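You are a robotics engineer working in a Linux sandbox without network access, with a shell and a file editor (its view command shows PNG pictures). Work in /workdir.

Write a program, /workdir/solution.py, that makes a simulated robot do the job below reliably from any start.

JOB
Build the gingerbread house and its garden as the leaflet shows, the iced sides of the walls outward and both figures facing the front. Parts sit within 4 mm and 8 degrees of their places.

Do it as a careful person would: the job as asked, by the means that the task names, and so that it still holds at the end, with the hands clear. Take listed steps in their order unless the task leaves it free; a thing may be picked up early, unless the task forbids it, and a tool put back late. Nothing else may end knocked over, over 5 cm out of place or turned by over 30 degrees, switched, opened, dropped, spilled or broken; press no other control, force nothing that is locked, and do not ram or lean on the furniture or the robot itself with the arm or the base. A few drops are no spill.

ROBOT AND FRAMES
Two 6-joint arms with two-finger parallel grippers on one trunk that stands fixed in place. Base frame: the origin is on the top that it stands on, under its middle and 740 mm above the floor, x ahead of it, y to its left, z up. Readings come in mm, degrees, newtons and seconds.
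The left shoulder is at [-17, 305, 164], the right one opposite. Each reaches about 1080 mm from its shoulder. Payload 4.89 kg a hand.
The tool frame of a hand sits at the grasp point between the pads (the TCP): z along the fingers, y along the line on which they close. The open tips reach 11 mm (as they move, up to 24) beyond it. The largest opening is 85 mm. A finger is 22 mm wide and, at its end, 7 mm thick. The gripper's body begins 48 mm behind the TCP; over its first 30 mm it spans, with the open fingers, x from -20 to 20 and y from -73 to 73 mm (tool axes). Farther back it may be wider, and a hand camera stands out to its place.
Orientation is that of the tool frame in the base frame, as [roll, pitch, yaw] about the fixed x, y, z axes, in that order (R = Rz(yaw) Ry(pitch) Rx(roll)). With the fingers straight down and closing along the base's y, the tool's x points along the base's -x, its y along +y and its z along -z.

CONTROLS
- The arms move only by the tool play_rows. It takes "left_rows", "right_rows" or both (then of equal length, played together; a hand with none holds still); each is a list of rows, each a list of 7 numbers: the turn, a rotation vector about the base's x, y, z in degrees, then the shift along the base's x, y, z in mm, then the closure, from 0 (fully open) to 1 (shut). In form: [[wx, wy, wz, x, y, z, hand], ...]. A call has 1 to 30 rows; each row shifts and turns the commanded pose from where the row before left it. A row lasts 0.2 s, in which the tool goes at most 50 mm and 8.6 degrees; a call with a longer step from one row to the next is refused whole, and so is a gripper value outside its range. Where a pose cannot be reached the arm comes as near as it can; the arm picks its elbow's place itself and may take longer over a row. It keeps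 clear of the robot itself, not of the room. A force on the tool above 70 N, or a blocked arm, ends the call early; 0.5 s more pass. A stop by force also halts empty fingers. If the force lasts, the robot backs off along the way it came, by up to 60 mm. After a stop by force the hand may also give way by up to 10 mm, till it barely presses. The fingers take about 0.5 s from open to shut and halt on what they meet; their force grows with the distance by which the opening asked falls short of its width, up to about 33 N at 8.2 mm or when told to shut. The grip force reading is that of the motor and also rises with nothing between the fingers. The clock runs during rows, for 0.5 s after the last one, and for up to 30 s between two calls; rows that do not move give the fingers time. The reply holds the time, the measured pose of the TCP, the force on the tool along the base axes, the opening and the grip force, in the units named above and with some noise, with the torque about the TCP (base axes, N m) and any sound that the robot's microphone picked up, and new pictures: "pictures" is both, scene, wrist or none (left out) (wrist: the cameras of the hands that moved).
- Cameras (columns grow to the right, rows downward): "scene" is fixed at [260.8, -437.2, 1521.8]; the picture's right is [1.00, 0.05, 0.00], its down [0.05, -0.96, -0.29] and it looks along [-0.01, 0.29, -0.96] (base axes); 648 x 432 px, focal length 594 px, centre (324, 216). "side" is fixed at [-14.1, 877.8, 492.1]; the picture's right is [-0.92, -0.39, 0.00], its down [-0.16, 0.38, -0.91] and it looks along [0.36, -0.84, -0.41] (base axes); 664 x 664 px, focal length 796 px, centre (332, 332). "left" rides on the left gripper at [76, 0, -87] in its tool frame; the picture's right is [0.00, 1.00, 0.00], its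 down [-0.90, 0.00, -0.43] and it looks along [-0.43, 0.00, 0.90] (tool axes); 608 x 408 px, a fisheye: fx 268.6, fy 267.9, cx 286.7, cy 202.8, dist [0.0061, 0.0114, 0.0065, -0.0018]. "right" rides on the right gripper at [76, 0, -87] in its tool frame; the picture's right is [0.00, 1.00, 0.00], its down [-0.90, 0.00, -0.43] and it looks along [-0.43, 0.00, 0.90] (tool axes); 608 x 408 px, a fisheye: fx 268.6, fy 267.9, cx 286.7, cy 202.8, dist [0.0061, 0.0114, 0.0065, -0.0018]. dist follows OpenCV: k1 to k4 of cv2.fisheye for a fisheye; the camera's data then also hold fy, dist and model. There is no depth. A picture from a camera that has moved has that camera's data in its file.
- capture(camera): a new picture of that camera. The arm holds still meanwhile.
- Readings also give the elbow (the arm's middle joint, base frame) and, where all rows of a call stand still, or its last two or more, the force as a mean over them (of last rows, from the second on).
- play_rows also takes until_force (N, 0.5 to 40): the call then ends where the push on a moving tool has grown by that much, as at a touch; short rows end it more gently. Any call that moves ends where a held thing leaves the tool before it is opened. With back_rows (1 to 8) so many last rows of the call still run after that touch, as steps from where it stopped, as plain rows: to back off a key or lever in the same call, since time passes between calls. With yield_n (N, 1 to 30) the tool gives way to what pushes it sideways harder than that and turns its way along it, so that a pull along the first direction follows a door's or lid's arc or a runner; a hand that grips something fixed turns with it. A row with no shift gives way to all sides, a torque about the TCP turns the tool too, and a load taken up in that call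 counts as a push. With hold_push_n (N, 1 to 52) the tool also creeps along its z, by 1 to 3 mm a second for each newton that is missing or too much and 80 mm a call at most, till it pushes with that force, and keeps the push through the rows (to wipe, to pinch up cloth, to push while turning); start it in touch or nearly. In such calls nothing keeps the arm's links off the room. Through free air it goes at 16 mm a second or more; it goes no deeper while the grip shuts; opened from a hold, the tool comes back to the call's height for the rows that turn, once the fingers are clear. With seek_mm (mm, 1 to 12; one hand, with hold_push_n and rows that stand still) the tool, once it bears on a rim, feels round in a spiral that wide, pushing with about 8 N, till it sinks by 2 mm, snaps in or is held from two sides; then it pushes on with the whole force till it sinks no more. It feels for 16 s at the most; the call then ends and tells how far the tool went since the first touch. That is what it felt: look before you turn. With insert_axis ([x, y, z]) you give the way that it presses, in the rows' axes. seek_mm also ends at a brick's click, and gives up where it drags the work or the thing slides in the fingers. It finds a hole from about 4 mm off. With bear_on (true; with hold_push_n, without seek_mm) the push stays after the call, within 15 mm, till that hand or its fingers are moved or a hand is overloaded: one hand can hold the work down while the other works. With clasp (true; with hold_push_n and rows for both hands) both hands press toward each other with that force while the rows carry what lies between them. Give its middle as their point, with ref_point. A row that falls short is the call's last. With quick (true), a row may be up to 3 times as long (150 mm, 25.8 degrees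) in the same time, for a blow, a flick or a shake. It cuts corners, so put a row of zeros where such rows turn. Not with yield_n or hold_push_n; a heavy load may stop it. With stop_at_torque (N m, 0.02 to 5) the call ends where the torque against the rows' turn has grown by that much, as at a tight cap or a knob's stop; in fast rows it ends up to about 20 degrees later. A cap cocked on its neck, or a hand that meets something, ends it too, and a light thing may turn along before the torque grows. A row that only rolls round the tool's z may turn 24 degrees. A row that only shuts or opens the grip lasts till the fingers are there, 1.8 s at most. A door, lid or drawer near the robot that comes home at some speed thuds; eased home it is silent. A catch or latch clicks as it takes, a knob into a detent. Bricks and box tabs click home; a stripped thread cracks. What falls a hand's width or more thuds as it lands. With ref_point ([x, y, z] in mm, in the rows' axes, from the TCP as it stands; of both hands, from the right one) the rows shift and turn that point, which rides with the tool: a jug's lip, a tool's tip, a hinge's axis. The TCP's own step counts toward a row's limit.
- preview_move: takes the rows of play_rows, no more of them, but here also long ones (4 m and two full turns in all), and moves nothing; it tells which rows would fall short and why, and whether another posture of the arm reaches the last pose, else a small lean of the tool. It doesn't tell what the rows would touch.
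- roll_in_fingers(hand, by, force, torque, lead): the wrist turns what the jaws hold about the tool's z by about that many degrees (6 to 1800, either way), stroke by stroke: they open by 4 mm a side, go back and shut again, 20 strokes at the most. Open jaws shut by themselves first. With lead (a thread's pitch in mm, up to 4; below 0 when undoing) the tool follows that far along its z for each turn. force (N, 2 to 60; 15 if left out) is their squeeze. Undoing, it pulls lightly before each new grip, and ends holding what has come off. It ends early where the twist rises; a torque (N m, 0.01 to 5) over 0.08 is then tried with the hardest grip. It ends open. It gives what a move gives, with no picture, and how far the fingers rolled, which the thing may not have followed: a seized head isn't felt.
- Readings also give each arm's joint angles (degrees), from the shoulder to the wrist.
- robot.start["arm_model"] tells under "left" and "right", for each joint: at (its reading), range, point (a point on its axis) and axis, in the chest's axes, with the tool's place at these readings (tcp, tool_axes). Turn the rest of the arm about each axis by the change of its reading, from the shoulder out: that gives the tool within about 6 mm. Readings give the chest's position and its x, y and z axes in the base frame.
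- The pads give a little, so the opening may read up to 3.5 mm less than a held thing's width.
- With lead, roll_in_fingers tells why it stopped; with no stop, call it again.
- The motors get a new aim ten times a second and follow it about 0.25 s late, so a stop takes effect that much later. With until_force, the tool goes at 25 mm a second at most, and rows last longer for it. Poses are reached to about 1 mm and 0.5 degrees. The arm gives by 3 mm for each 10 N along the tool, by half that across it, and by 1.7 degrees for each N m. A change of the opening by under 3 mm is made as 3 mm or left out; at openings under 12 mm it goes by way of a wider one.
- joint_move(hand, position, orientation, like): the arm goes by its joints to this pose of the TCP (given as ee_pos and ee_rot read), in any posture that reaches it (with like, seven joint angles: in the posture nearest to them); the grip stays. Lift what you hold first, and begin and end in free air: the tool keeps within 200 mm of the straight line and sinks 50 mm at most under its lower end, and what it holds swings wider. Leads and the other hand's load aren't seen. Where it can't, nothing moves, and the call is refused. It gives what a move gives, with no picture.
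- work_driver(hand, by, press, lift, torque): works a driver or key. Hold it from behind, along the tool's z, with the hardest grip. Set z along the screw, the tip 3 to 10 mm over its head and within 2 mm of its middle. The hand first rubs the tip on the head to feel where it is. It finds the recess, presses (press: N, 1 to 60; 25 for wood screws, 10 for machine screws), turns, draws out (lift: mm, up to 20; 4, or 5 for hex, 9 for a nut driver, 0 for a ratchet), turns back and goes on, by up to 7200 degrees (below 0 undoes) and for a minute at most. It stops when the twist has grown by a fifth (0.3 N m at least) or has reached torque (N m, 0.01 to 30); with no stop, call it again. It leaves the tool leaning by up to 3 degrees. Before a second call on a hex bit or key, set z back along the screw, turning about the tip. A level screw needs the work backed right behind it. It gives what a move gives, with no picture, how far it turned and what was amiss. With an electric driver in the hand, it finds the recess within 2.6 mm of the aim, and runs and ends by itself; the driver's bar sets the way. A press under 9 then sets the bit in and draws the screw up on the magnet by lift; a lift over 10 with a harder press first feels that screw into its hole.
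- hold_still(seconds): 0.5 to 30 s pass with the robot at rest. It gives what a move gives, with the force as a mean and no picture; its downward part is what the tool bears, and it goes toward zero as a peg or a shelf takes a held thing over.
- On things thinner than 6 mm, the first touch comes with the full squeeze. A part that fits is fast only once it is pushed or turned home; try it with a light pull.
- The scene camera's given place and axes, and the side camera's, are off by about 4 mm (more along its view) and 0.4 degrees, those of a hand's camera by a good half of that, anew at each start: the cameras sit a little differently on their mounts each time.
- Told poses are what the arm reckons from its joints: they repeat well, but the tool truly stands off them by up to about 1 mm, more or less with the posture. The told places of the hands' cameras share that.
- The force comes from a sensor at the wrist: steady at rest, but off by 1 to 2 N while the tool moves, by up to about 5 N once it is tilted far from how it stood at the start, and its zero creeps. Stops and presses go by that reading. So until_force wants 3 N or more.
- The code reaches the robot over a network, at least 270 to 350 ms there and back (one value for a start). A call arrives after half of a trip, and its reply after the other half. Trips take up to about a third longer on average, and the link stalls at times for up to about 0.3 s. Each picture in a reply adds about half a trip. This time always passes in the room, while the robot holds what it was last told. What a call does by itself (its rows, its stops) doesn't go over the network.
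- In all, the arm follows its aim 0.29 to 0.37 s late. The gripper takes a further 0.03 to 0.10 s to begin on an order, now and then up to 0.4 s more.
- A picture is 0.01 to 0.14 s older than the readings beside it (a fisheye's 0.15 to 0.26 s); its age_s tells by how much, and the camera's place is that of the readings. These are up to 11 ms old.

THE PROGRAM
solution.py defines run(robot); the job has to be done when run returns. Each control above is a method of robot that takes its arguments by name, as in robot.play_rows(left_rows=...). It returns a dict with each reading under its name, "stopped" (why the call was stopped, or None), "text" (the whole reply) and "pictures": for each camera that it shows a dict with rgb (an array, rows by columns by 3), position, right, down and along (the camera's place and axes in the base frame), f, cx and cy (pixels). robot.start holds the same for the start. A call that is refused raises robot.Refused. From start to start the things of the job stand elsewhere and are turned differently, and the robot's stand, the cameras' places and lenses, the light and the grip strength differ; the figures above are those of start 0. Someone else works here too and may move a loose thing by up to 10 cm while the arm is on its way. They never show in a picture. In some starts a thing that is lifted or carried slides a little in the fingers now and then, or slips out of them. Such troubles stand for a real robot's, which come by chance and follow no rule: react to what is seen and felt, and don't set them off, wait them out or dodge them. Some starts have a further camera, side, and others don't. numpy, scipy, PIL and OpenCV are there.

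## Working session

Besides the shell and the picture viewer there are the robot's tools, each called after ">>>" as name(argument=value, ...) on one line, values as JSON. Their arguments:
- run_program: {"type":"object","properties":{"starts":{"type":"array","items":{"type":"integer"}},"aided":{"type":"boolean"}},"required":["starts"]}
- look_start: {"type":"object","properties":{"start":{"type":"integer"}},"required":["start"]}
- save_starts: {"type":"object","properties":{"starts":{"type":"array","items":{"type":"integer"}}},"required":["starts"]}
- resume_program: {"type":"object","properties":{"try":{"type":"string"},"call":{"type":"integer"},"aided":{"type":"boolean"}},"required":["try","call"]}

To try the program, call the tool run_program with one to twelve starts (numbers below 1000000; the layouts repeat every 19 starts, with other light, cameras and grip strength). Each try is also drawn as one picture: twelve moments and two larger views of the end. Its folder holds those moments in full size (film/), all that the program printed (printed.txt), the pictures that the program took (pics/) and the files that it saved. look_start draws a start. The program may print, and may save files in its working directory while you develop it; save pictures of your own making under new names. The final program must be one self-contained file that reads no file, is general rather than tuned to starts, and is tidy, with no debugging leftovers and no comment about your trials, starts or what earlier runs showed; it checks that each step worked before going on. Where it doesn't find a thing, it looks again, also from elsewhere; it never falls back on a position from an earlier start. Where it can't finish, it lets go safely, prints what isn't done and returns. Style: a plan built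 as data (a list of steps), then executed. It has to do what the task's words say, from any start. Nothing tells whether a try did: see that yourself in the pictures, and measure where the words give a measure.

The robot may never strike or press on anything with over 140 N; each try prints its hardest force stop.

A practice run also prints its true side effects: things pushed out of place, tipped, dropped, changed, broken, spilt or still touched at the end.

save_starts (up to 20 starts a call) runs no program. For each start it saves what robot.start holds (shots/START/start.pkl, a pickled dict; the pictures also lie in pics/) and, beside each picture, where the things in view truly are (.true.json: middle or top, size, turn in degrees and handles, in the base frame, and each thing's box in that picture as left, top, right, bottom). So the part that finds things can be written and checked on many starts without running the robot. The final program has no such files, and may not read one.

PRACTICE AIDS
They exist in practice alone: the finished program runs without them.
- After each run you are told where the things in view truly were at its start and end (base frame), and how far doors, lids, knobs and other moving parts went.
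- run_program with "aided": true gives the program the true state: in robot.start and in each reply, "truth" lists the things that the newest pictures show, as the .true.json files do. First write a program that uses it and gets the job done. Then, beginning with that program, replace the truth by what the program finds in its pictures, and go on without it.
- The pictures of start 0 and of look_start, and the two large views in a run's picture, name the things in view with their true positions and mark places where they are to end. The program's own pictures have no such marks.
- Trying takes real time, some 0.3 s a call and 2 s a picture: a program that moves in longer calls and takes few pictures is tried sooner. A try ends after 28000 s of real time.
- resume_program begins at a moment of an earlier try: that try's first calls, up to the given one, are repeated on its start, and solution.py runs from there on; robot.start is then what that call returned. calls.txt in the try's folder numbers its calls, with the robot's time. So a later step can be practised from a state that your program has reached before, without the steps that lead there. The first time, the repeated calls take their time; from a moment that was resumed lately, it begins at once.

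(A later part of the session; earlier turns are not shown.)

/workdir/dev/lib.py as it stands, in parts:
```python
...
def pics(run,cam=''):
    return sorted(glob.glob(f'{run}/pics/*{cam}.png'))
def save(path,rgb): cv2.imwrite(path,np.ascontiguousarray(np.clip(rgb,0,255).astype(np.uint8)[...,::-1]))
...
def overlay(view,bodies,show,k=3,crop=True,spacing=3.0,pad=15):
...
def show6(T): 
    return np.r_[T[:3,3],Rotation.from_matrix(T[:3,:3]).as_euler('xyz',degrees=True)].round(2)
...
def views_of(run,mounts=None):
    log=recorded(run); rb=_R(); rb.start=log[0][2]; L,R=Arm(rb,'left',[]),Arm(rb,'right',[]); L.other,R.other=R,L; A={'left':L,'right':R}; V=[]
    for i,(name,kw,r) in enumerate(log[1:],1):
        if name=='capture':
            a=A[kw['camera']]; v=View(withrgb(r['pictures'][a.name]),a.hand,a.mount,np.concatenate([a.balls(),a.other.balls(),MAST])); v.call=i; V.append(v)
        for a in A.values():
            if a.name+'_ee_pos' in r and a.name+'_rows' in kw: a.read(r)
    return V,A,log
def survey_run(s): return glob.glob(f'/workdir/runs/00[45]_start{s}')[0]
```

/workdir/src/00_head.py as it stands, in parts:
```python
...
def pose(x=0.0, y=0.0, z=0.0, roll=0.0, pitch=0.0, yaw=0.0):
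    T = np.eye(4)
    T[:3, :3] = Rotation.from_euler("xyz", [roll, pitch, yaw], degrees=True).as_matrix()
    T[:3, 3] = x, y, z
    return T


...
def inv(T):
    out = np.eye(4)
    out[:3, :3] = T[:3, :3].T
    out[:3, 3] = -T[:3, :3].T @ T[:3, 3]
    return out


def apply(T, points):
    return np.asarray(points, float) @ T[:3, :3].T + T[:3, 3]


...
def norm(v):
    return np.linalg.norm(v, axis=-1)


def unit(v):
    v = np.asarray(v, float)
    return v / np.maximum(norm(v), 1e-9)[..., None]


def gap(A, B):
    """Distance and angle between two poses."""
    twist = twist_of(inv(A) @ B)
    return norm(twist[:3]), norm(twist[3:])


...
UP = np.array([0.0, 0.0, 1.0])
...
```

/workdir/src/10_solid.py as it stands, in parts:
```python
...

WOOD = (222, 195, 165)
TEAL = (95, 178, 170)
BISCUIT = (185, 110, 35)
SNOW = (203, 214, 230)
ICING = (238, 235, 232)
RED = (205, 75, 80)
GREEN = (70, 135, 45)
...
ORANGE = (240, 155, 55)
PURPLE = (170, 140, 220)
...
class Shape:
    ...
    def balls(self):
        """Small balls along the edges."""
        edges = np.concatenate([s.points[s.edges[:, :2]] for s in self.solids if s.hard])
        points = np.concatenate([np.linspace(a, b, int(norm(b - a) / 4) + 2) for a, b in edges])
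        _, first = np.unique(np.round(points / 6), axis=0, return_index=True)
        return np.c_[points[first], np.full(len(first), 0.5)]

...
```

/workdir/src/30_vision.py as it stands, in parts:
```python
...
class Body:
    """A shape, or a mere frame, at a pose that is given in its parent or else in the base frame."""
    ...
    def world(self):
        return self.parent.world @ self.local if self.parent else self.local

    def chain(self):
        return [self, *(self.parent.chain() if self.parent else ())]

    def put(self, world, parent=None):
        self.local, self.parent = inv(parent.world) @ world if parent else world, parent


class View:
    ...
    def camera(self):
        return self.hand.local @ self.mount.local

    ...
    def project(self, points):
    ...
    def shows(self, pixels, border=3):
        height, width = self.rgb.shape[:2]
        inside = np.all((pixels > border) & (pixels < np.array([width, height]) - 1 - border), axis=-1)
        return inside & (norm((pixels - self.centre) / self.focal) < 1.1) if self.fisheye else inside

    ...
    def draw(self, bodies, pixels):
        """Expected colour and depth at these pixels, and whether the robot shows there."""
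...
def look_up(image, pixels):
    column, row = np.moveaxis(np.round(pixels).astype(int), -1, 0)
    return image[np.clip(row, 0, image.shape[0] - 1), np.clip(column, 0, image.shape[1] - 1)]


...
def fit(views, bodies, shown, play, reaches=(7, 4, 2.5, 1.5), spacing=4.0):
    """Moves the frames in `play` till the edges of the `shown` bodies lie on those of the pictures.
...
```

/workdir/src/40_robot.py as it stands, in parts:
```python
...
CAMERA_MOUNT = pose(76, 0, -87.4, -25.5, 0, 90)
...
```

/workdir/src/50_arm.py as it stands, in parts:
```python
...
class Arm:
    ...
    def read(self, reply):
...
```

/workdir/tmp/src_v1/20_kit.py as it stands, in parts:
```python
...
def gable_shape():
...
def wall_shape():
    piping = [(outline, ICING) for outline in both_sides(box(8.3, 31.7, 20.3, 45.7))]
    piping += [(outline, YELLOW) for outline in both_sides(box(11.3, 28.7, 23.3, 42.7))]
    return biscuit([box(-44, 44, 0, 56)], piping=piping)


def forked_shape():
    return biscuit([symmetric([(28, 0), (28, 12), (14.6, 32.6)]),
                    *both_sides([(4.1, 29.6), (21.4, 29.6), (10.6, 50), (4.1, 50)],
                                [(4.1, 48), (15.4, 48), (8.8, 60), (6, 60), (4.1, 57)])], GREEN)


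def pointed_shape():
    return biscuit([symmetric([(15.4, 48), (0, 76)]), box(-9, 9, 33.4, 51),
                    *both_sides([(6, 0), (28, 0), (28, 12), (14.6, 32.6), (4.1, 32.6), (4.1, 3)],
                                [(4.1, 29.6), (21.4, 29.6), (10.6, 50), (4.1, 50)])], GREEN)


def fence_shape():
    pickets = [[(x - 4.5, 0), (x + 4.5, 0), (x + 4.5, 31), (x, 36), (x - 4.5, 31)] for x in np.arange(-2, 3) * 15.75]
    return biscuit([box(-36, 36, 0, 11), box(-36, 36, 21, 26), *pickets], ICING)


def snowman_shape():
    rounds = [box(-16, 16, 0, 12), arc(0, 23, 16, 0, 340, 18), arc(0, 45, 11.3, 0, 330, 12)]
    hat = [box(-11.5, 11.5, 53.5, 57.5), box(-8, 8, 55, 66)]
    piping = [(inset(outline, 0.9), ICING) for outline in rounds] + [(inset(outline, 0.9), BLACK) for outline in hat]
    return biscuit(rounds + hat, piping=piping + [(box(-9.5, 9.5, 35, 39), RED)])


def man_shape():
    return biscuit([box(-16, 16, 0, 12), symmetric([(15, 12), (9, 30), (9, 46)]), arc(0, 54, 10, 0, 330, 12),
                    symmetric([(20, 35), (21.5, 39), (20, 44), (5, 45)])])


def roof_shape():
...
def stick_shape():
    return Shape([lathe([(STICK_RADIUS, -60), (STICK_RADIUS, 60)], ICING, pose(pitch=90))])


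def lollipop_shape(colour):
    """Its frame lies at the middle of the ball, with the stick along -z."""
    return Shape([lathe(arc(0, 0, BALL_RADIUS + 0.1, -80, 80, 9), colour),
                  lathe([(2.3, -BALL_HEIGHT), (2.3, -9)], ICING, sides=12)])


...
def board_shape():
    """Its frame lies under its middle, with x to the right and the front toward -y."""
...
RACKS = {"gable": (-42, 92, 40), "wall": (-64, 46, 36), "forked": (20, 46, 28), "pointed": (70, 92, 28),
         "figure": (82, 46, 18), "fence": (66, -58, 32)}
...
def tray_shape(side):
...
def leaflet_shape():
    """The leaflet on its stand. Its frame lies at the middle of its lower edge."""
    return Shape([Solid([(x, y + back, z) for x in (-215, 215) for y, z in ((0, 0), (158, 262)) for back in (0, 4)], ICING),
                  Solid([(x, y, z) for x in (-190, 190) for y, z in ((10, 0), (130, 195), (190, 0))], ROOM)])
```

View /workdir/tmp/a.png

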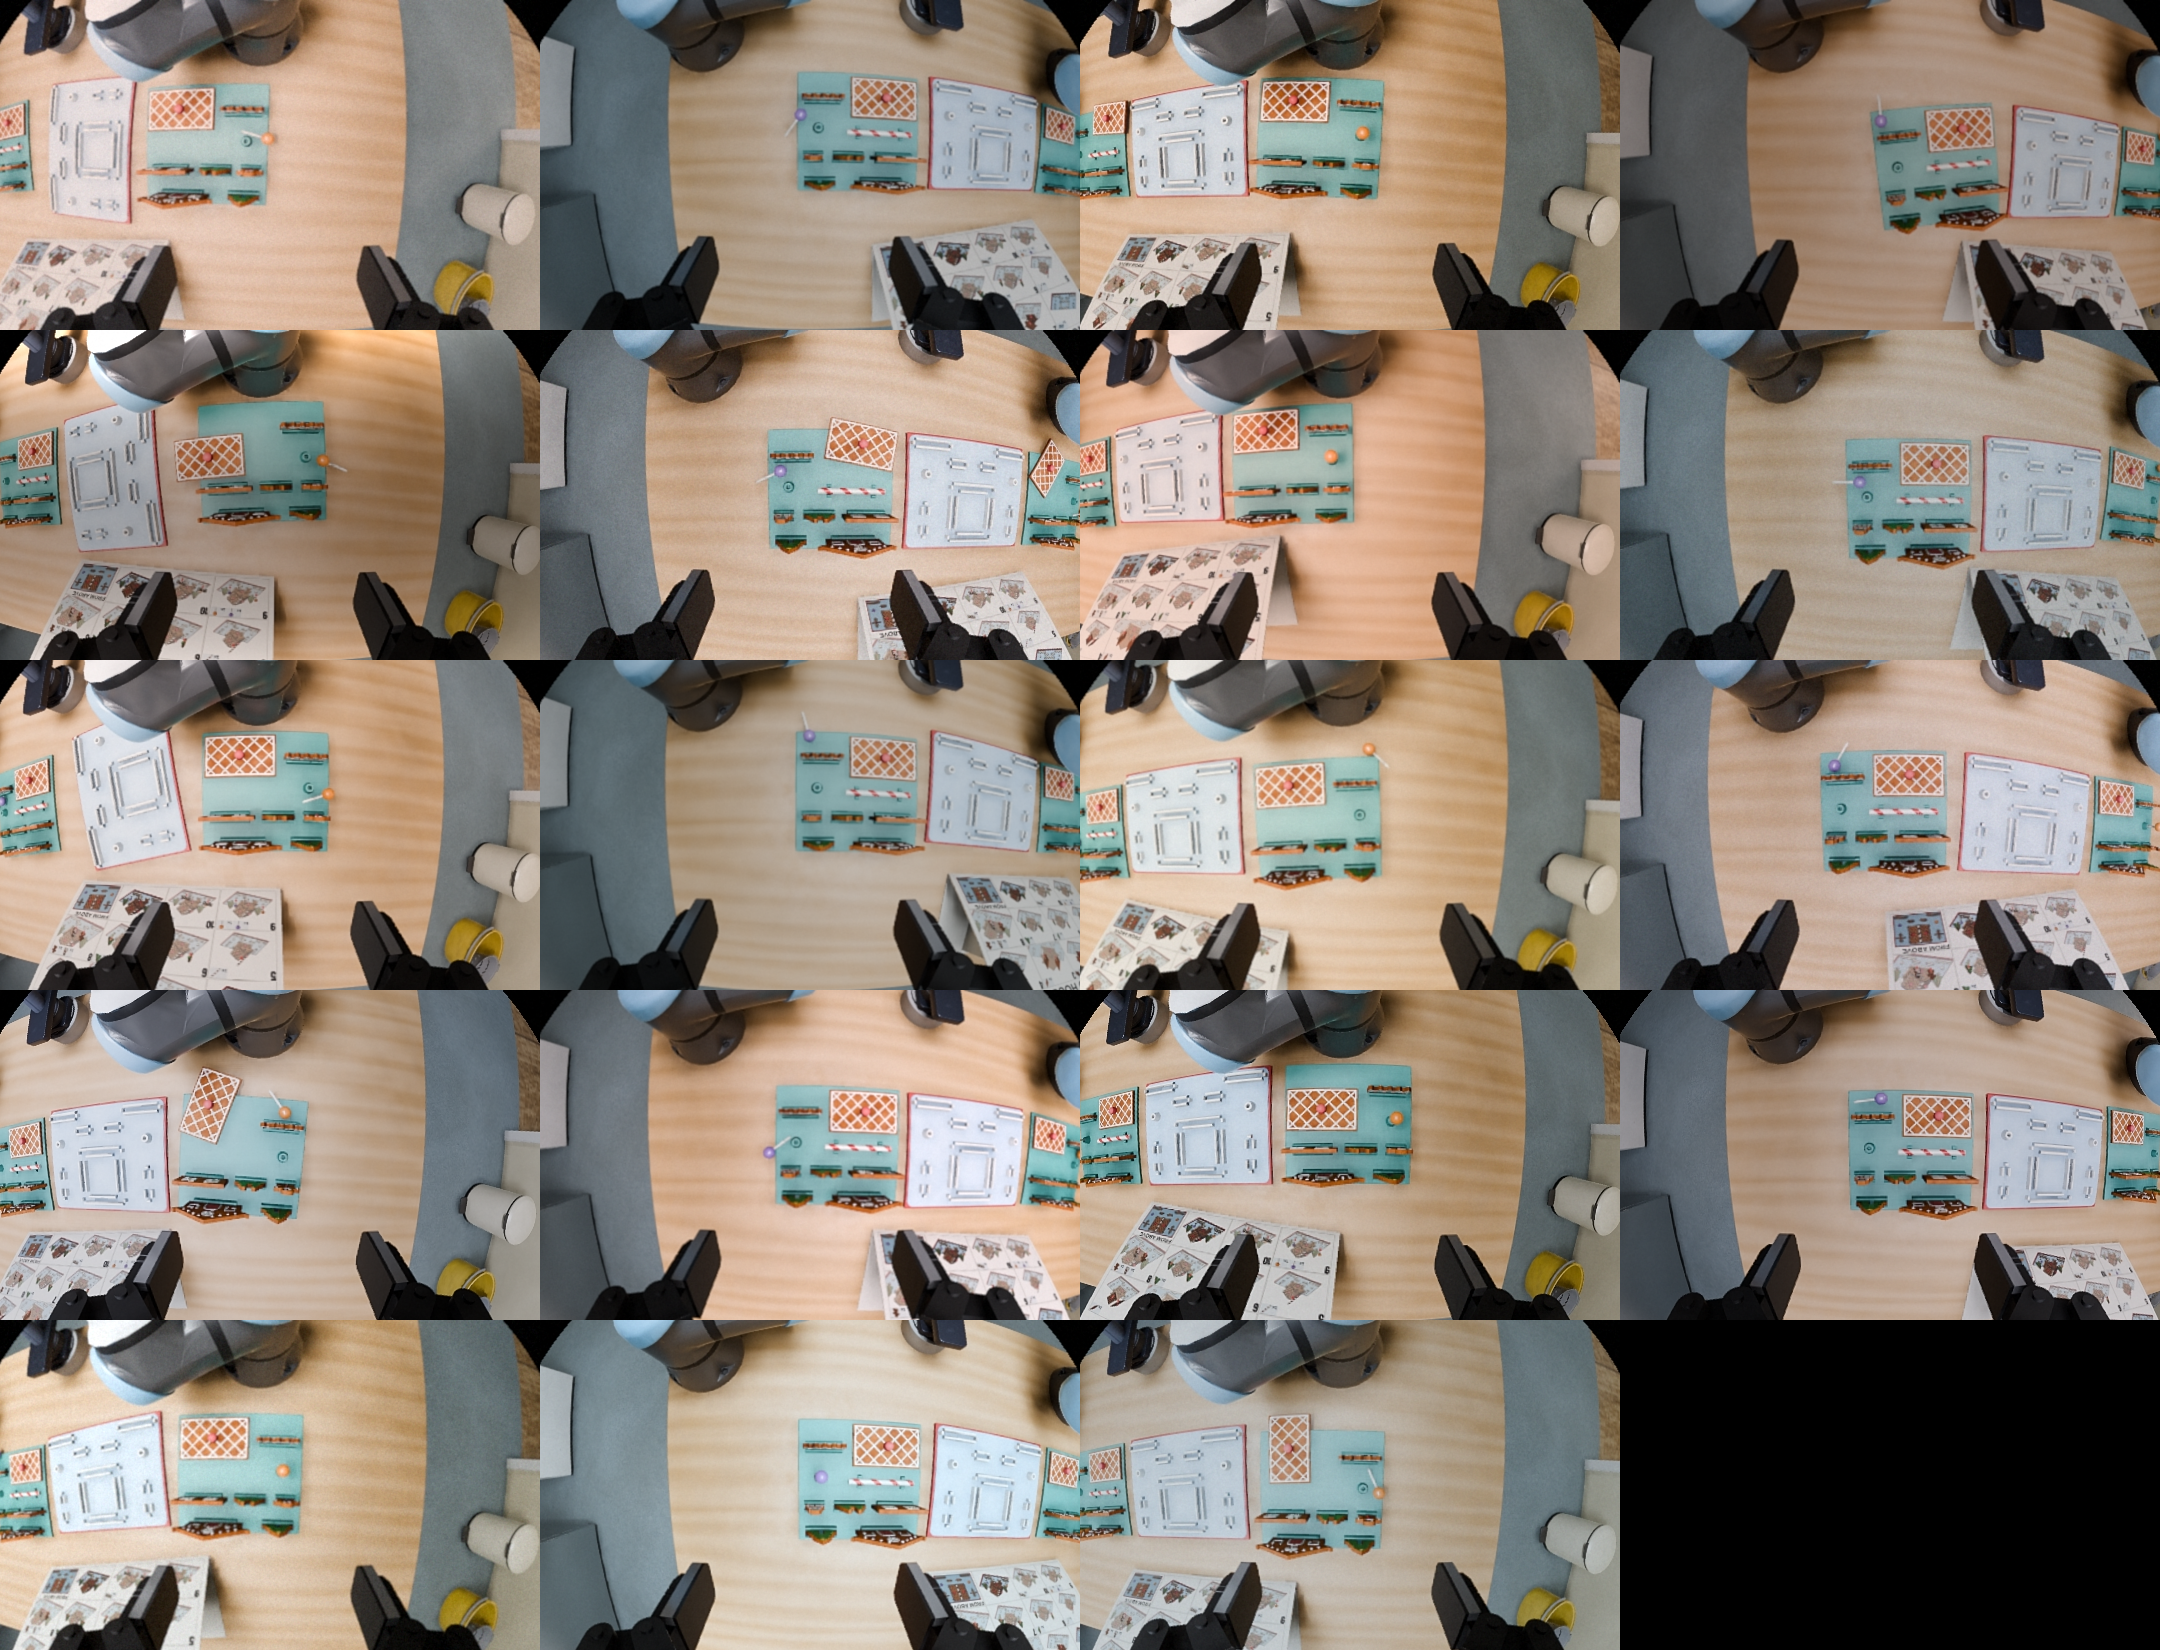

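```bash
cd /workdir; cat > src/35_search.py <<'EOF'
# ----------------------------------------------------------------------------
# Search: a thing is sought where the pictures show its colours and the known things don't explain them
# ----------------------------------------------------------------------------

WORK_AREA = np.array([[40.0, -620.0], [680.0, 720.0]])
TONES = np.array([[0.75, 0.75, 0.75], [8.0, -8.0, 0.0], [0.0, 5.5, -5.5]]).T


def tones(rgb):
    return np.log(np.asarray(rgb, np.float32) + 30) @ TONES.astype(np.float32)


def likeness(these, those):
    return 1 / (1 + ((these - those) ** 2).sum(-1))


class Evidence:
    def __init__(self, view, bodies):
        height, width = view.rgb.shape[:2]
        pixels = np.stack(np.meshgrid(np.arange(0.5, width, 2), np.arange(0.5, height, 2)), -1)
        expected, depth, hidden = view.draw(bodies, pixels)
        ground = view.camera[:2, 3] + view.rays(pixels)[..., :2] * depth[..., None]
        red, green, blue = np.moveaxis(view.colours(pixels), -1, 0)
        bare = ((expected == WOOD).all(-1) & ~hidden & view.shows(pixels) & (red > green) & (green > blue)
                & (red > 1.12 * blue) & ((ground > WORK_AREA[0]) & (ground < WORK_AREA[1])).all(-1))
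        cast = np.median(tones(view.colours(pixels)[bare]), axis=0) - tones(WOOD) if bare.sum() > 200 else 0
        expected, depth = (cv2.resize(image, (width, height), interpolation=cv2.INTER_NEAREST)
                           for image in (tones(expected), depth))
        self.view, self.seen = view, tones(cv2.GaussianBlur(view.rgb, (0, 0), 0.6)) - cast
        self.depth = np.minimum(depth + 8, view.robot_depth)
        self.explained = np.max([likeness(self.seen, np.roll(expected, shift, (0, 1)))
                                 for shift in ((0, 0), (2, 0), (-2, 0), (0, 2), (0, -2))], axis=0)

    def at(self, points, colour):
        """How much the picture speaks for this colour at the points (none: for nothing new), and if it shows them."""
        pixels = self.view.project(points)
        shown = self.view.shows(pixels) & (norm(points - self.view.camera[:3, 3]) < look_up(self.depth, pixels))
        value = look_up(self.explained, pixels)
        if colour is not None:
            value = likeness(look_up(self.seen, pixels), tones(colour)) - value
        return value * shown, shown


def family_of(body, bodies):
    return [body, *(other for other in bodies if body in other.chain()[1:])]


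def skin(family, count=160):
    """Points with their colours on the upper side of these bodies, and points without a colour round them."""
    random = np.random.default_rng(0)
    middle, radius = apply(family[0].world, family[0].shape.middle), family[0].shape.radius
    targets = apply(family[0].world, random.uniform(family[0].shape.low - 2, family[0].shape.high + 2, (6 * count, 3)))
    rays = unit(random.normal([0, 0, -1], [0.3, 0.3, 0], targets.shape))
    origins = targets - 400 * rays
    depth, colours = np.full(len(rays), np.inf), np.zeros((len(rays), 3))
    for body in family:
        d, _, c = body.shape.cast(apply(inv(body.world), origins), rays @ body.world[:3, :3])
        colours[d < depth], depth = c[d < depth], np.minimum(d, depth)
    hit = np.flatnonzero(depth < np.inf)[:count]
    points = origins[hit] + depth[hit, None] * rays[hit]
    corners = apply(family[0].world, family[0].shape.balls[:, :3])
    ways = unit(random.normal(0, [1, 1, 0], (count // 4, 3)))
    around = corners[(corners @ ways.T).argmax(0)] + (5 + radius / 20) * ways
    around[:, 2] = np.minimum(around[:, 2], middle[2])
    return np.concatenate([points, around]), [*map(tuple, colours[hit]), *[None] * len(around)]


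def candidates(evidence, body, bodies, rests, area, count):
    """The likeliest poses of the body: one of its resting poses, turned, and shifted to a point of the area."""
    pitch = float(np.clip(body.shape.radius / 18, 2.5, 9))
    margin = int(2 * body.shape.radius / pitch) + 6
    xs, ys = (np.arange(-margin, int((high - low) / pitch) + 1 + margin) * pitch + low for low, high in area.T)
    grid = np.stack([*np.meshgrid(xs, ys, indexing="ij"), np.zeros((len(xs), len(ys)))], -1)

    @functools.cache
    def plan_view(level, colour):
        values, shown = np.sum([e.at(grid + level * pitch * UP, colour) for e in evidence], axis=0)
        return (values / (shown + 0.5)).astype(np.float32)

    found = []
    for rest in rests:
        body.put(rest)
        points, colours = skin(family_of(body, bodies))
        for yaw in np.arange(0, 360, 6 if body.shape.radius > 60 else 12):
            cells = np.round(apply(pose(yaw=yaw), points) / pitch).astype(int)
            score = sum(plan_view(k, colour)[margin + i:len(xs) - margin + i, margin + j:len(ys) - margin + j]
                        for (i, j, k), colour in zip(cells, colours)) / len(cells)
            for _ in range(3):
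                i, j = np.unravel_index(score.argmax(), score.shape)
                found.append((score[i, j], pose(xs[margin + i], ys[margin + j], yaw=yaw) @ rest))
                score[max(i - 8, 0):i + 9, max(j - 8, 0):j + 9] = -9
    best = []
    for score, T in sorted(found, key=lambda item: -item[0]):
        if len(best) < count and all(gap(T, other)[0] > 12 or gap(T, other)[1] > 25 for _, other in best):
            best.append((score, T))
    return best


def search(views, bodies, body, rests, play, area=WORK_AREA, count=6):
    """Puts the body where it fits the pictures best. Returns how sure that is, from 0 to 1."""
    family = family_of(body, bodies)
    known = [other for other in bodies if other not in family]
    evidence = [Evidence(view, known) for view in views]
    results = []
    for _, T in candidates(evidence, body, bodies, rests, area, count):
        body.put(T)
        shares = fit(views, known + family, family, {body: play}, (9, 6, 4, 2.5, 1.5))
        points, colours = skin(family)
        values, shown = np.sum([np.sum(e.at(points[[c == colour for c in colours]], colour), axis=1)
                                for colour in set(colours) - {None} for e in evidence], axis=0)
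        results.append((np.mean([shares[body], np.mean([*shares.values()])]), values / (shown + 10), body.local))
    share, value, body.local = max(results, key=lambda result: result[0] + result[1])
    return share, value, results


EOF
cat > dev/t9.py <<'EOF'
exec(open('/workdir/dev/lib.py').read())
SH=dict(gable=gable_shape(),wall=wall_shape(),pointed=pointed_shape(),forked=forked_shape(),fence=fence_shape())
BOARD,ROOF,STICK,LEAF=board_shape(),roof_shape(),stick_shape(),leaflet_shape()
FLAT=[10,10,0,0,0,5]
def survey(s,verbose=True):
    V,A,log=views_of(survey_run(s)); truth=log[0][2]['truth']
    bodies=[]; out=[]
    def find(b,rests,play,kids=(),**kw):
        t=time.time(); bodies.extend([b,*kids]); sh,val,res=search(V,bodies,b,rests,play,**kw)
        res=sorted(res,key=lambda r:-r[0]-r[1]); oth=[r for r in res if gap(r[2],b.local)[0]>15 or gap(r[2],b.local)[1]>20]
        if verbose: print(f'  {b.name:8s} {sh:.2f} {val:.2f}',show6(b.world).round(0),'next %.2f %.2f'%oth[0][:2] if oth else '',np.round(gap(oth[0][2],b.local)) if oth else '','%.1fs'%(time.time()-t))
    print(s,truth[0]['centre'],truth[0]['yaw'],[(t['centre'],t['yaw']) for t in truth if 'roof' in t['name'] or 'lolli' in t['name']])
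    find(Body('board',BOARD,np.eye(4)),[np.eye(4)],FLAT,count=4)
    for side in (1,-1):
        tray=Body('tray',tray_shape(side),np.eye(4))
        kids=[Body(n,SH.get(n) or (snowman_shape() if side>0 else man_shape()),pose(side*x,y,8),tray) for n,(x,y,_) in RACKS.items()]
        find(tray,[np.eye(4)],FLAT,kids,count=4)
    find(Body('leaflet',LEAF,np.eye(4)),[np.eye(4)],[20,20,0,0,0,8],count=4)
    for k in range(2): find(Body('roof',ROOF,np.eye(4)),[pose(z=8)],[5,5,3,2,2,5],count=4)
    find(Body('stick',STICK,np.eye(4)),[pose(z=13.5)],[5,5,3,0,2,5],count=4)
    for c in (ORANGE,PURPLE): find(Body('lolli',lollipop_shape(c),np.eye(4)),[pose(z=55.5),pose(z=10.5,roll=82),pose(z=18.5,roll=80)],[5,5,5,8,8,0])
    return V,bodies
if __name__=='__main__':
    for s in map(int,sys.argv[1:]):
        V,bodies=survey(s)
        pickle.dump([(b.name,b.world) for b in bodies],open(f'tmp/surv{s}.pkl','wb'))
    save('tmp/a.png',grid([overlay(v,bodies,bodies,2,crop=False,spacing=4)[:700,100:1100] for v in V],2))
EOF
python3 dev/t9.py 0 5
```

```text
0 [269.0, 64.0, 13.0] -5.0 [([211.0, 279.0, 20.0], -92.0), ([263.0, 415.0, 18.0], 163.0), ([181.0, -187.0, 20.0], -89.0)]
  board    0.42 0.40 [270.  64.   0.   0.  -0.  -5.] next 0.17 0.40 [  1. 180.] 2.7s
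  tray     0.53 -0.08 [ 243. -231.    0.    0.    0.  -90.] next 0.18 -0.15 [553. 178.] 3.0s
  tray     0.39 -0.03 [ 243. -229.    0.   -0.    0.  -90.] next 0.11 -0.05 [ 5. 90.] 3.9s
  leaflet  0.04 0.30 [642.  33.   0.   0.  -0.  88.] next 0.03 0.25 [42.  8.] 2.8s
  roof     0.50 0.13 [ 181. -185.   13.    1.    2.  -90.] next 0.10 0.07 [10. 23.] 2.7s
  roof     0.02 0.03 [488. -95.   8.   0.  -0.  90.] next 0.03 -0.00 [296.  96.] 1.7s
  stick    0.77 0.61 [ 244. -204.   14.    0.    0.   90.] next 0.77 0.60 [  0. 180.] 1.4s
  lolli    0.33 0.21 [ 633. -167.   10.   82.    0.   97.] next 0.09 0.40 [381.  62.] 6.0s
  lolli    0.75 0.22 [ 258. -315.   21.   83.   -1.  138.] next 0.40 0.11 [ 1. 88.] 6.2s
5 [305.0, 100.0, 13.0] -90.0 [([228.0, 334.0, 20.0], -38.0), ([333.0, 490.0, 10.0], 8.0), ([224.0, -130.0, 20.0], 80.0)]
  board    0.60 0.52 [303.  96.  -0.  -0.  -0. -90.] next 0.24 0.50 [  1. 180.] 2.9s
  tray     0.48 -0.01 [ 303. -189.    0.   -0.    0.  -90.] next 0.12 0.00 [575. 168.] 3.7s
  tray     0.08 0.01 [312. 387.   0.   0.   0. 106.] next 0.11 -0.02 [ 7. 70.] 3.8s
  leaflet  0.14 0.33 [691.  83.   0.   0.  -0.  98.] next 0.05 0.24 [40. 16.] 3.2s
  roof     0.29 0.01 [ 251. -114.    5.   -1.   -1.  -11.] next 0.23 0.04 [40. 91.] 2.9s
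  roof     0.16 0.01 [262. 321.   6.  -0.   0. 142.] next 0.12 -0.05 [17. 41.] 2.7s
  stick    0.49 0.40 [494.  78.  13.   0.  -0.  94.] next 0.43 0.40 [ 27. 180.] 1.3s
  lolli    0.35 0.15 [ 412.  352.   10.   82.    0. -179.] next 0.20 0.18 [ 2. 35.] 5.9s
  lolli    0.82 0.10 [ 271. -277.   15.   89.   -0. -156.] next 0.44 0.14 [ 5. 73.] 5.8s
```

View /workdir/tmp/a.png

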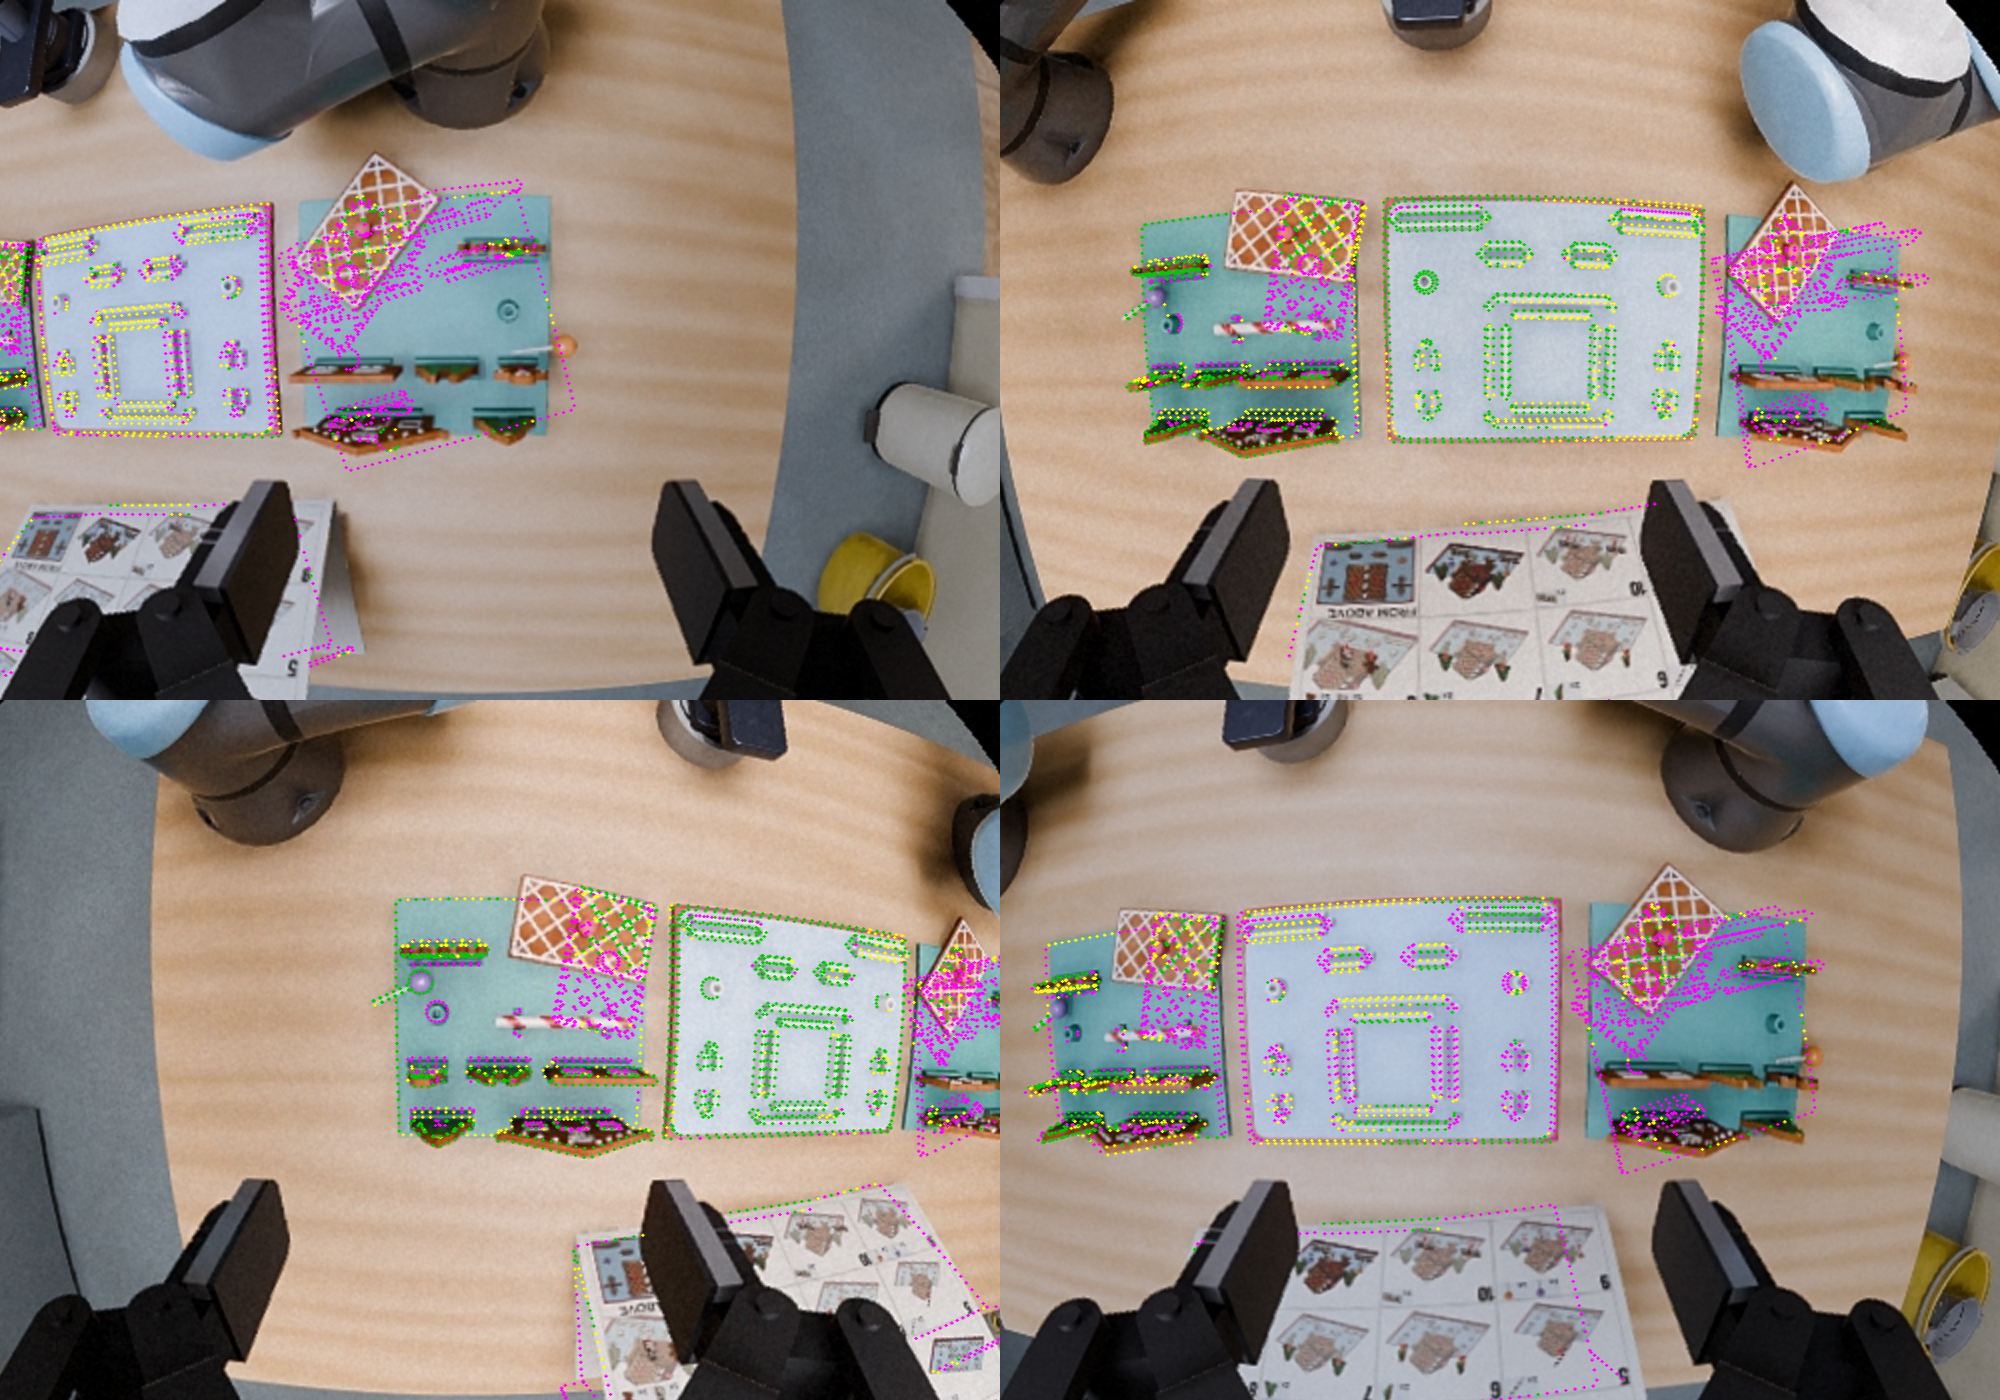

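```bash
cd /workdir; cat > dev/t10.py <<'EOF'
exec(open('/workdir/dev/lib.py').read())
BOARD=board_shape()
rows={}
for s in range(19):
    V,A,log=views_of(survey_run(s)); truth=log[0][2]['truth']
    b=Body('board',BOARD,pose(*truth[0]['centre'][:2],0,yaw=truth[0]['yaw']))
    sh=fit(V,[b],[b],{**{a.mount:[3,3,3,.2,.2,.2] for a in A.values()},b:[.4,.4,0,0,0,.5]},(9,6,4,2.5,1.5))
    print(s,round(sh[b],2),[show6(inv(CAMERA_MOUNT)@a.mount.local) for a in A.values()])
    g=[t for t in truth if 'gable' in t['name']]
    TL=pose(*g[0]['centre'][:2],0,yaw=g[0]['yaw'])@pose(-42,-92); TR=pose(*g[1]['centre'][:2],0,yaw=g[1]['yaw'])@pose(42,-92)
    lol=[t for t in truth if 'lolli' in t['name']][0]; roof=[t for t in truth if 'roof' in t['name']][0]; RT=pose(*roof['centre'][:2],15,yaw=roof['yaw'])
    pts={'teal':apply(TL,[(0,5,8),(30,15,8),(-20,15,8),(-90,-90,8)]),'snow':apply(b.local,[(0,30,12),(-70,-20,12),(70,-20,12)]),'wood':np.array([(400,580,0),(330,600,0),(200,620,0.)]),
         'roof':apply(RT,[(26,13,0),(-26,13,0),(26,-13,0),(-26,-13,0),(13,0,0),(39,0,0),(-39,0,0)]),'gum':apply(RT,[(0,0,15)])}
    for v in (V[0],V[3]):
        e=Evidence(v,[b])
        for k,p in pts.items():
            px=v.project(p); c=np.exp(look_up(e.seen,px)@np.linalg.inv(TONES))-30
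            rows.setdefault(k,[]).append(np.median(c,0) if k!='roof' else c[c[:,2].argmin()])
for k,r in rows.items():
    r=np.array(r); t=tones(r); print(k,np.median(r,0).round(),'tone',np.median(t,0).round(2),'sd',t.std(0).round(2))
print({n:tones(c).round(2) for n,c in dict(teal=TEAL,snow=SNOW,wood=WOOD,biscuit=BISCUIT,red=RED,icing=ICING,orange=ORANGE).items()})
EOF
python3 dev/t10.py
```

```text
0 0.78 [array([ 0.34, -0.4 ,  4.79, -0.  ,  0.07, -0.01]), array([ 1.53, -1.36,  3.13,  0.04, -0.2 , -0.28])]
1 0.94 [array([ 2.68,  1.96,  1.6 , -0.04,  0.04, -0.1 ]), array([ 1.94,  3.37, -2.94, -0.09,  0.1 , -0.07])]
2 0.94 [array([ 1.95, -1.16, -2.94,  0.1 , -0.14, -0.02]), array([ 0.73,  3.63, -1.49, -0.09,  0.18, -0.18])]
3 0.86 [array([ 1.84,  0.41,  0.11, -0.04, -0.18,  0.15]), array([ 1.7 ,  1.35,  1.31, -0.08,  0.1 , -0.11])]
4 0.95 [array([ 2.68,  0.58,  0.75, -0.04,  0.08, -0.04]), array([ 2.66, -0.24,  4.7 , -0.04, -0.11,  0.11])]
5 0.92 [array([ 0.82,  2.32,  1.1 , -0.13, -0.13, -0.19]), array([ 3.29,  0.99,  0.85, -0.03,  0.11,  0.07])]
6 0.93 [array([ 1.98,  0.81, -0.19,  0.01,  0.04,  0.1 ]), array([ 1.28,  0.88, -5.43,  0.08, -0.07,  0.05])]
7 0.89 [array([ 1.91, -1.17,  0.24,  0.02,  0.14,  0.07]), array([ 2.09,  0.9 ,  1.75, -0.05,  0.09,  0.15])]
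8 0.83 [array([ 3.32,  1.33,  1.67, -0.09,  0.13,  0.15]), array([ 5.69,  0.14,  3.67, -0.05,  0.  ,  0.26])]
9 0.9 [array([1.57, 0.47, 0.11, 0.04, 0.02, 0.4 ]), array([ 2.24,  2.23,  0.4 , -0.08,  0.17,  0.06])]
10 0.87 [array([-0.73,  0.78,  3.53, -0.02, -0.01, -0.08]), array([ 1.5 ,  0.2 , -0.88, -0.01, -0.02, -0.02])]
11 0.91 [array([ 2.5 , -1.04, -3.38,  0.08,  0.03, -0.03]), array([ 0.98,  1.64,  1.05, -0.07,  0.08, -0.27])]
12 0.86 [array([-0.23,  0.77, -0.38, -0.01,  0.01, -0.12]), array([-0.14, -1.25,  1.23,  0.02, -0.2 ,  0.06])]
13 0.94 [array([ 2.81,  0.31,  1.85, -0.01,  0.21,  0.08]), array([ 1.56,  0.95, -1.95,  0.  , -0.05, -0.02])]
14 0.95 [array([ 0.88, -0.31,  0.89,  0.06, -0.  ,  0.01]), array([ 1.58, -0.53,  0.2 , -0.01,  0.09,  0.07])]
15 0.92 [array([ 0.92,  0.68,  3.34, -0.04, -0.04, -0.3 ]), array([ 0.86,  0.53,  0.6 , -0.01,  0.13, -0.03])]
16 0.87 [array([ 1.39, -0.21, -1.47, -0.02, -0.11,  0.24]), array([ 1.55,  0.4 ,  1.38, -0.  , -0.09, -0.16])]
17 0.89 [array([ 2.74,  0.78, -2.34, -0.05,  0.  , -0.08]), array([ 0.52,  0.32,  2.39, -0.04, -0.07,  0.36])]
18 0.81 [array([ 0.61,  0.48, -3.14, -0.02,  0.05, -0.19]), array([-0.3 ,  0.15, -3.36, -0.01,  0.13, -0.05])]
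teal [154. 203. 200.] tone [12.09 -1.97  0.08] sd [0.23 0.84 0.11]
snow [236. 249. 255.] tone [12.65 -0.38 -0.15] sd [0.06 0.17 0.14]
wood [213. 182. 144.] tone [12.01  1.1   1.05] sd [0.07 0.08 0.1 ]
roof [191. 104.  45.] tone [10.94  3.96  3.13] sd [0.27 0.28 0.68]
gum [253. 156. 156.] tone [12.08  3.42 -0.02] sd [0.14 0.59 0.11]
{'teal': array([11.6 , -4.07,  0.22], dtype=float32), 'snow': array([12.38, -0.37, -0.35], dtype=float32), 'wood': array([12.16,  0.91,  0.79], dtype=float32), 'biscuit': array([10.87,  3.43,  4.22], dtype=float32), 'red': array([11.11,  6.45, -0.26], dtype=float32), 'icing': array([12.55,  0.09,  0.06], dtype=float32), 'orange': array([11.45,  3.02,  4.28], dtype=float32)}
```

```bash
cd /workdir; python3 - <<'EOF'
s=open('src/35_search.py').read()
a=s.index('TONES ='); b=s.index('def likeness')
s=s[:a]+'''

def logs(rgb):
    return np.log(np.asarray(rgb, np.float32) + 30)


def tones(log_rgb):
    """Brightness and two measures of hue, scaled so that like colours lie within about 1 of each other."""
    red, green, blue = np.moveaxis(log_rgb, -1, 0)
    chroma = np.stack([red - green, (red + green - 2 * blue) / 2], -1)
    strength = norm(chroma)[..., None] + 1e-6
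    return np.concatenate([0.65 * (red + green + blue)[..., None], 2.4 * np.log1p(strength / 0.17) * chroma / strength], -1)


'''+s[b:]
s=s.replace("np.median(tones(view.colours(pixels)[bare]), axis=0) - tones(WOOD)","np.median(logs(view.colours(pixels)[bare]), axis=0) - logs(WOOD)")
s=s.replace("(tones(expected), depth)","(tones(logs(expected)), depth)").replace("tones(cv2.GaussianBlur(view.rgb, (0, 0), 0.6)) - cast","tones(logs(cv2.GaussianBlur(view.rgb, (0, 0), 0.6)) - cast)").replace("tones(colour))","tones(logs(colour)))")
s=s.replace("def candidates(evidence, body, bodies, rests, area, count):","def candidates(evidence, body, bodies, rests, yaws, area, count):").replace("np.arange(0, 360, 6 if body.shape.radius > 60 else 12)","np.arange(*yaws, 6 if body.shape.radius > 60 else 12)")
s=s.replace("def search(views, bodies, body, rests, play, area=WORK_AREA, count=6):","def search(views, bodies, body, rests, play, yaws=(0, 360), area=WORK_AREA, count=6):").replace("rests, area, count):\n        body.put(T)","rests, yaws, area, count):\n        body.put(T)")
open('src/35_search.py','w').write(s)
s=open('src/10_solid.py').read()
s=s.replace("WOOD = (222, 195, 165)","WOOD = (210, 182, 150)").replace("TEAL = (95, 178, 170)","TEAL = (120, 185, 180)").replace("BISCUIT = (185, 110, 35)","BISCUIT = (188, 110, 45)").replace("SNOW = (203, 214, 230)","SNOW = (206, 216, 230)").replace("RED = (205, 75, 80)","RED = (215, 90, 95)")
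open('src/10_solid.py','w').write(s)
EOF
python3 - <<'EOF'
exec(open('/workdir/dev/lib.py').read())
ims=[]
for s,c in ((5,'side'),(1,'side'),(9,'side'),(12,'side'),(14,'side'),(7,'side')):
    S=pickle.load(open(f'shots/{s}/start.pkl','rb')); ims.append(S['pictures'][c]['rgb'][150:620])
save('tmp/a.png',grid(ims,3))
print(pics('runs/002_start2'))
EOF
```

```text
['runs/002_start2/pics/000_left.png', 'runs/002_start2/pics/000_right.png', 'runs/002_start2/pics/000_scene.png', 'runs/002_start2/pics/000_side.png', 'runs/002_start2/pics/003_left.png', 'runs/002_start2/pics/006_left.png', 'runs/002_start2/pics/008_left.png', 'runs/002_start2/pics/010_left.png', 'runs/002_start2/pics/013_left.png', 'runs/002_start2/pics/015_left.png', 'runs/002_start2/pics/017_left.png', 'runs/002_start2/pics/020_left.png', 'runs/002_start2/pics/022_left.png', 'runs/002_start2/pics/024_left.png', 'runs/002_start2/pics/027_left.png', 'runs/002_start2/pics/029_left.png', 'runs/002_start2/pics/032_left.png', 'runs/002_start2/pics/034_left.png', 'runs/002_start2/pics/036_left.png', 'runs/002_start2/pics/039_left.png', 'runs/002_start2/pics/041_left.png', 'runs/002_start2/pics/043_left.png', 'runs/002_start2/pics/046_left.png', 'runs/002_start2/pics/050_right.png', 'runs/002_start2/pics/052_right.png', 'runs/002_start2/pics/054_right.png', 'runs/002_start2/pics/057_right.png', 'runs/002_start2/pics/058_scene.png']
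```

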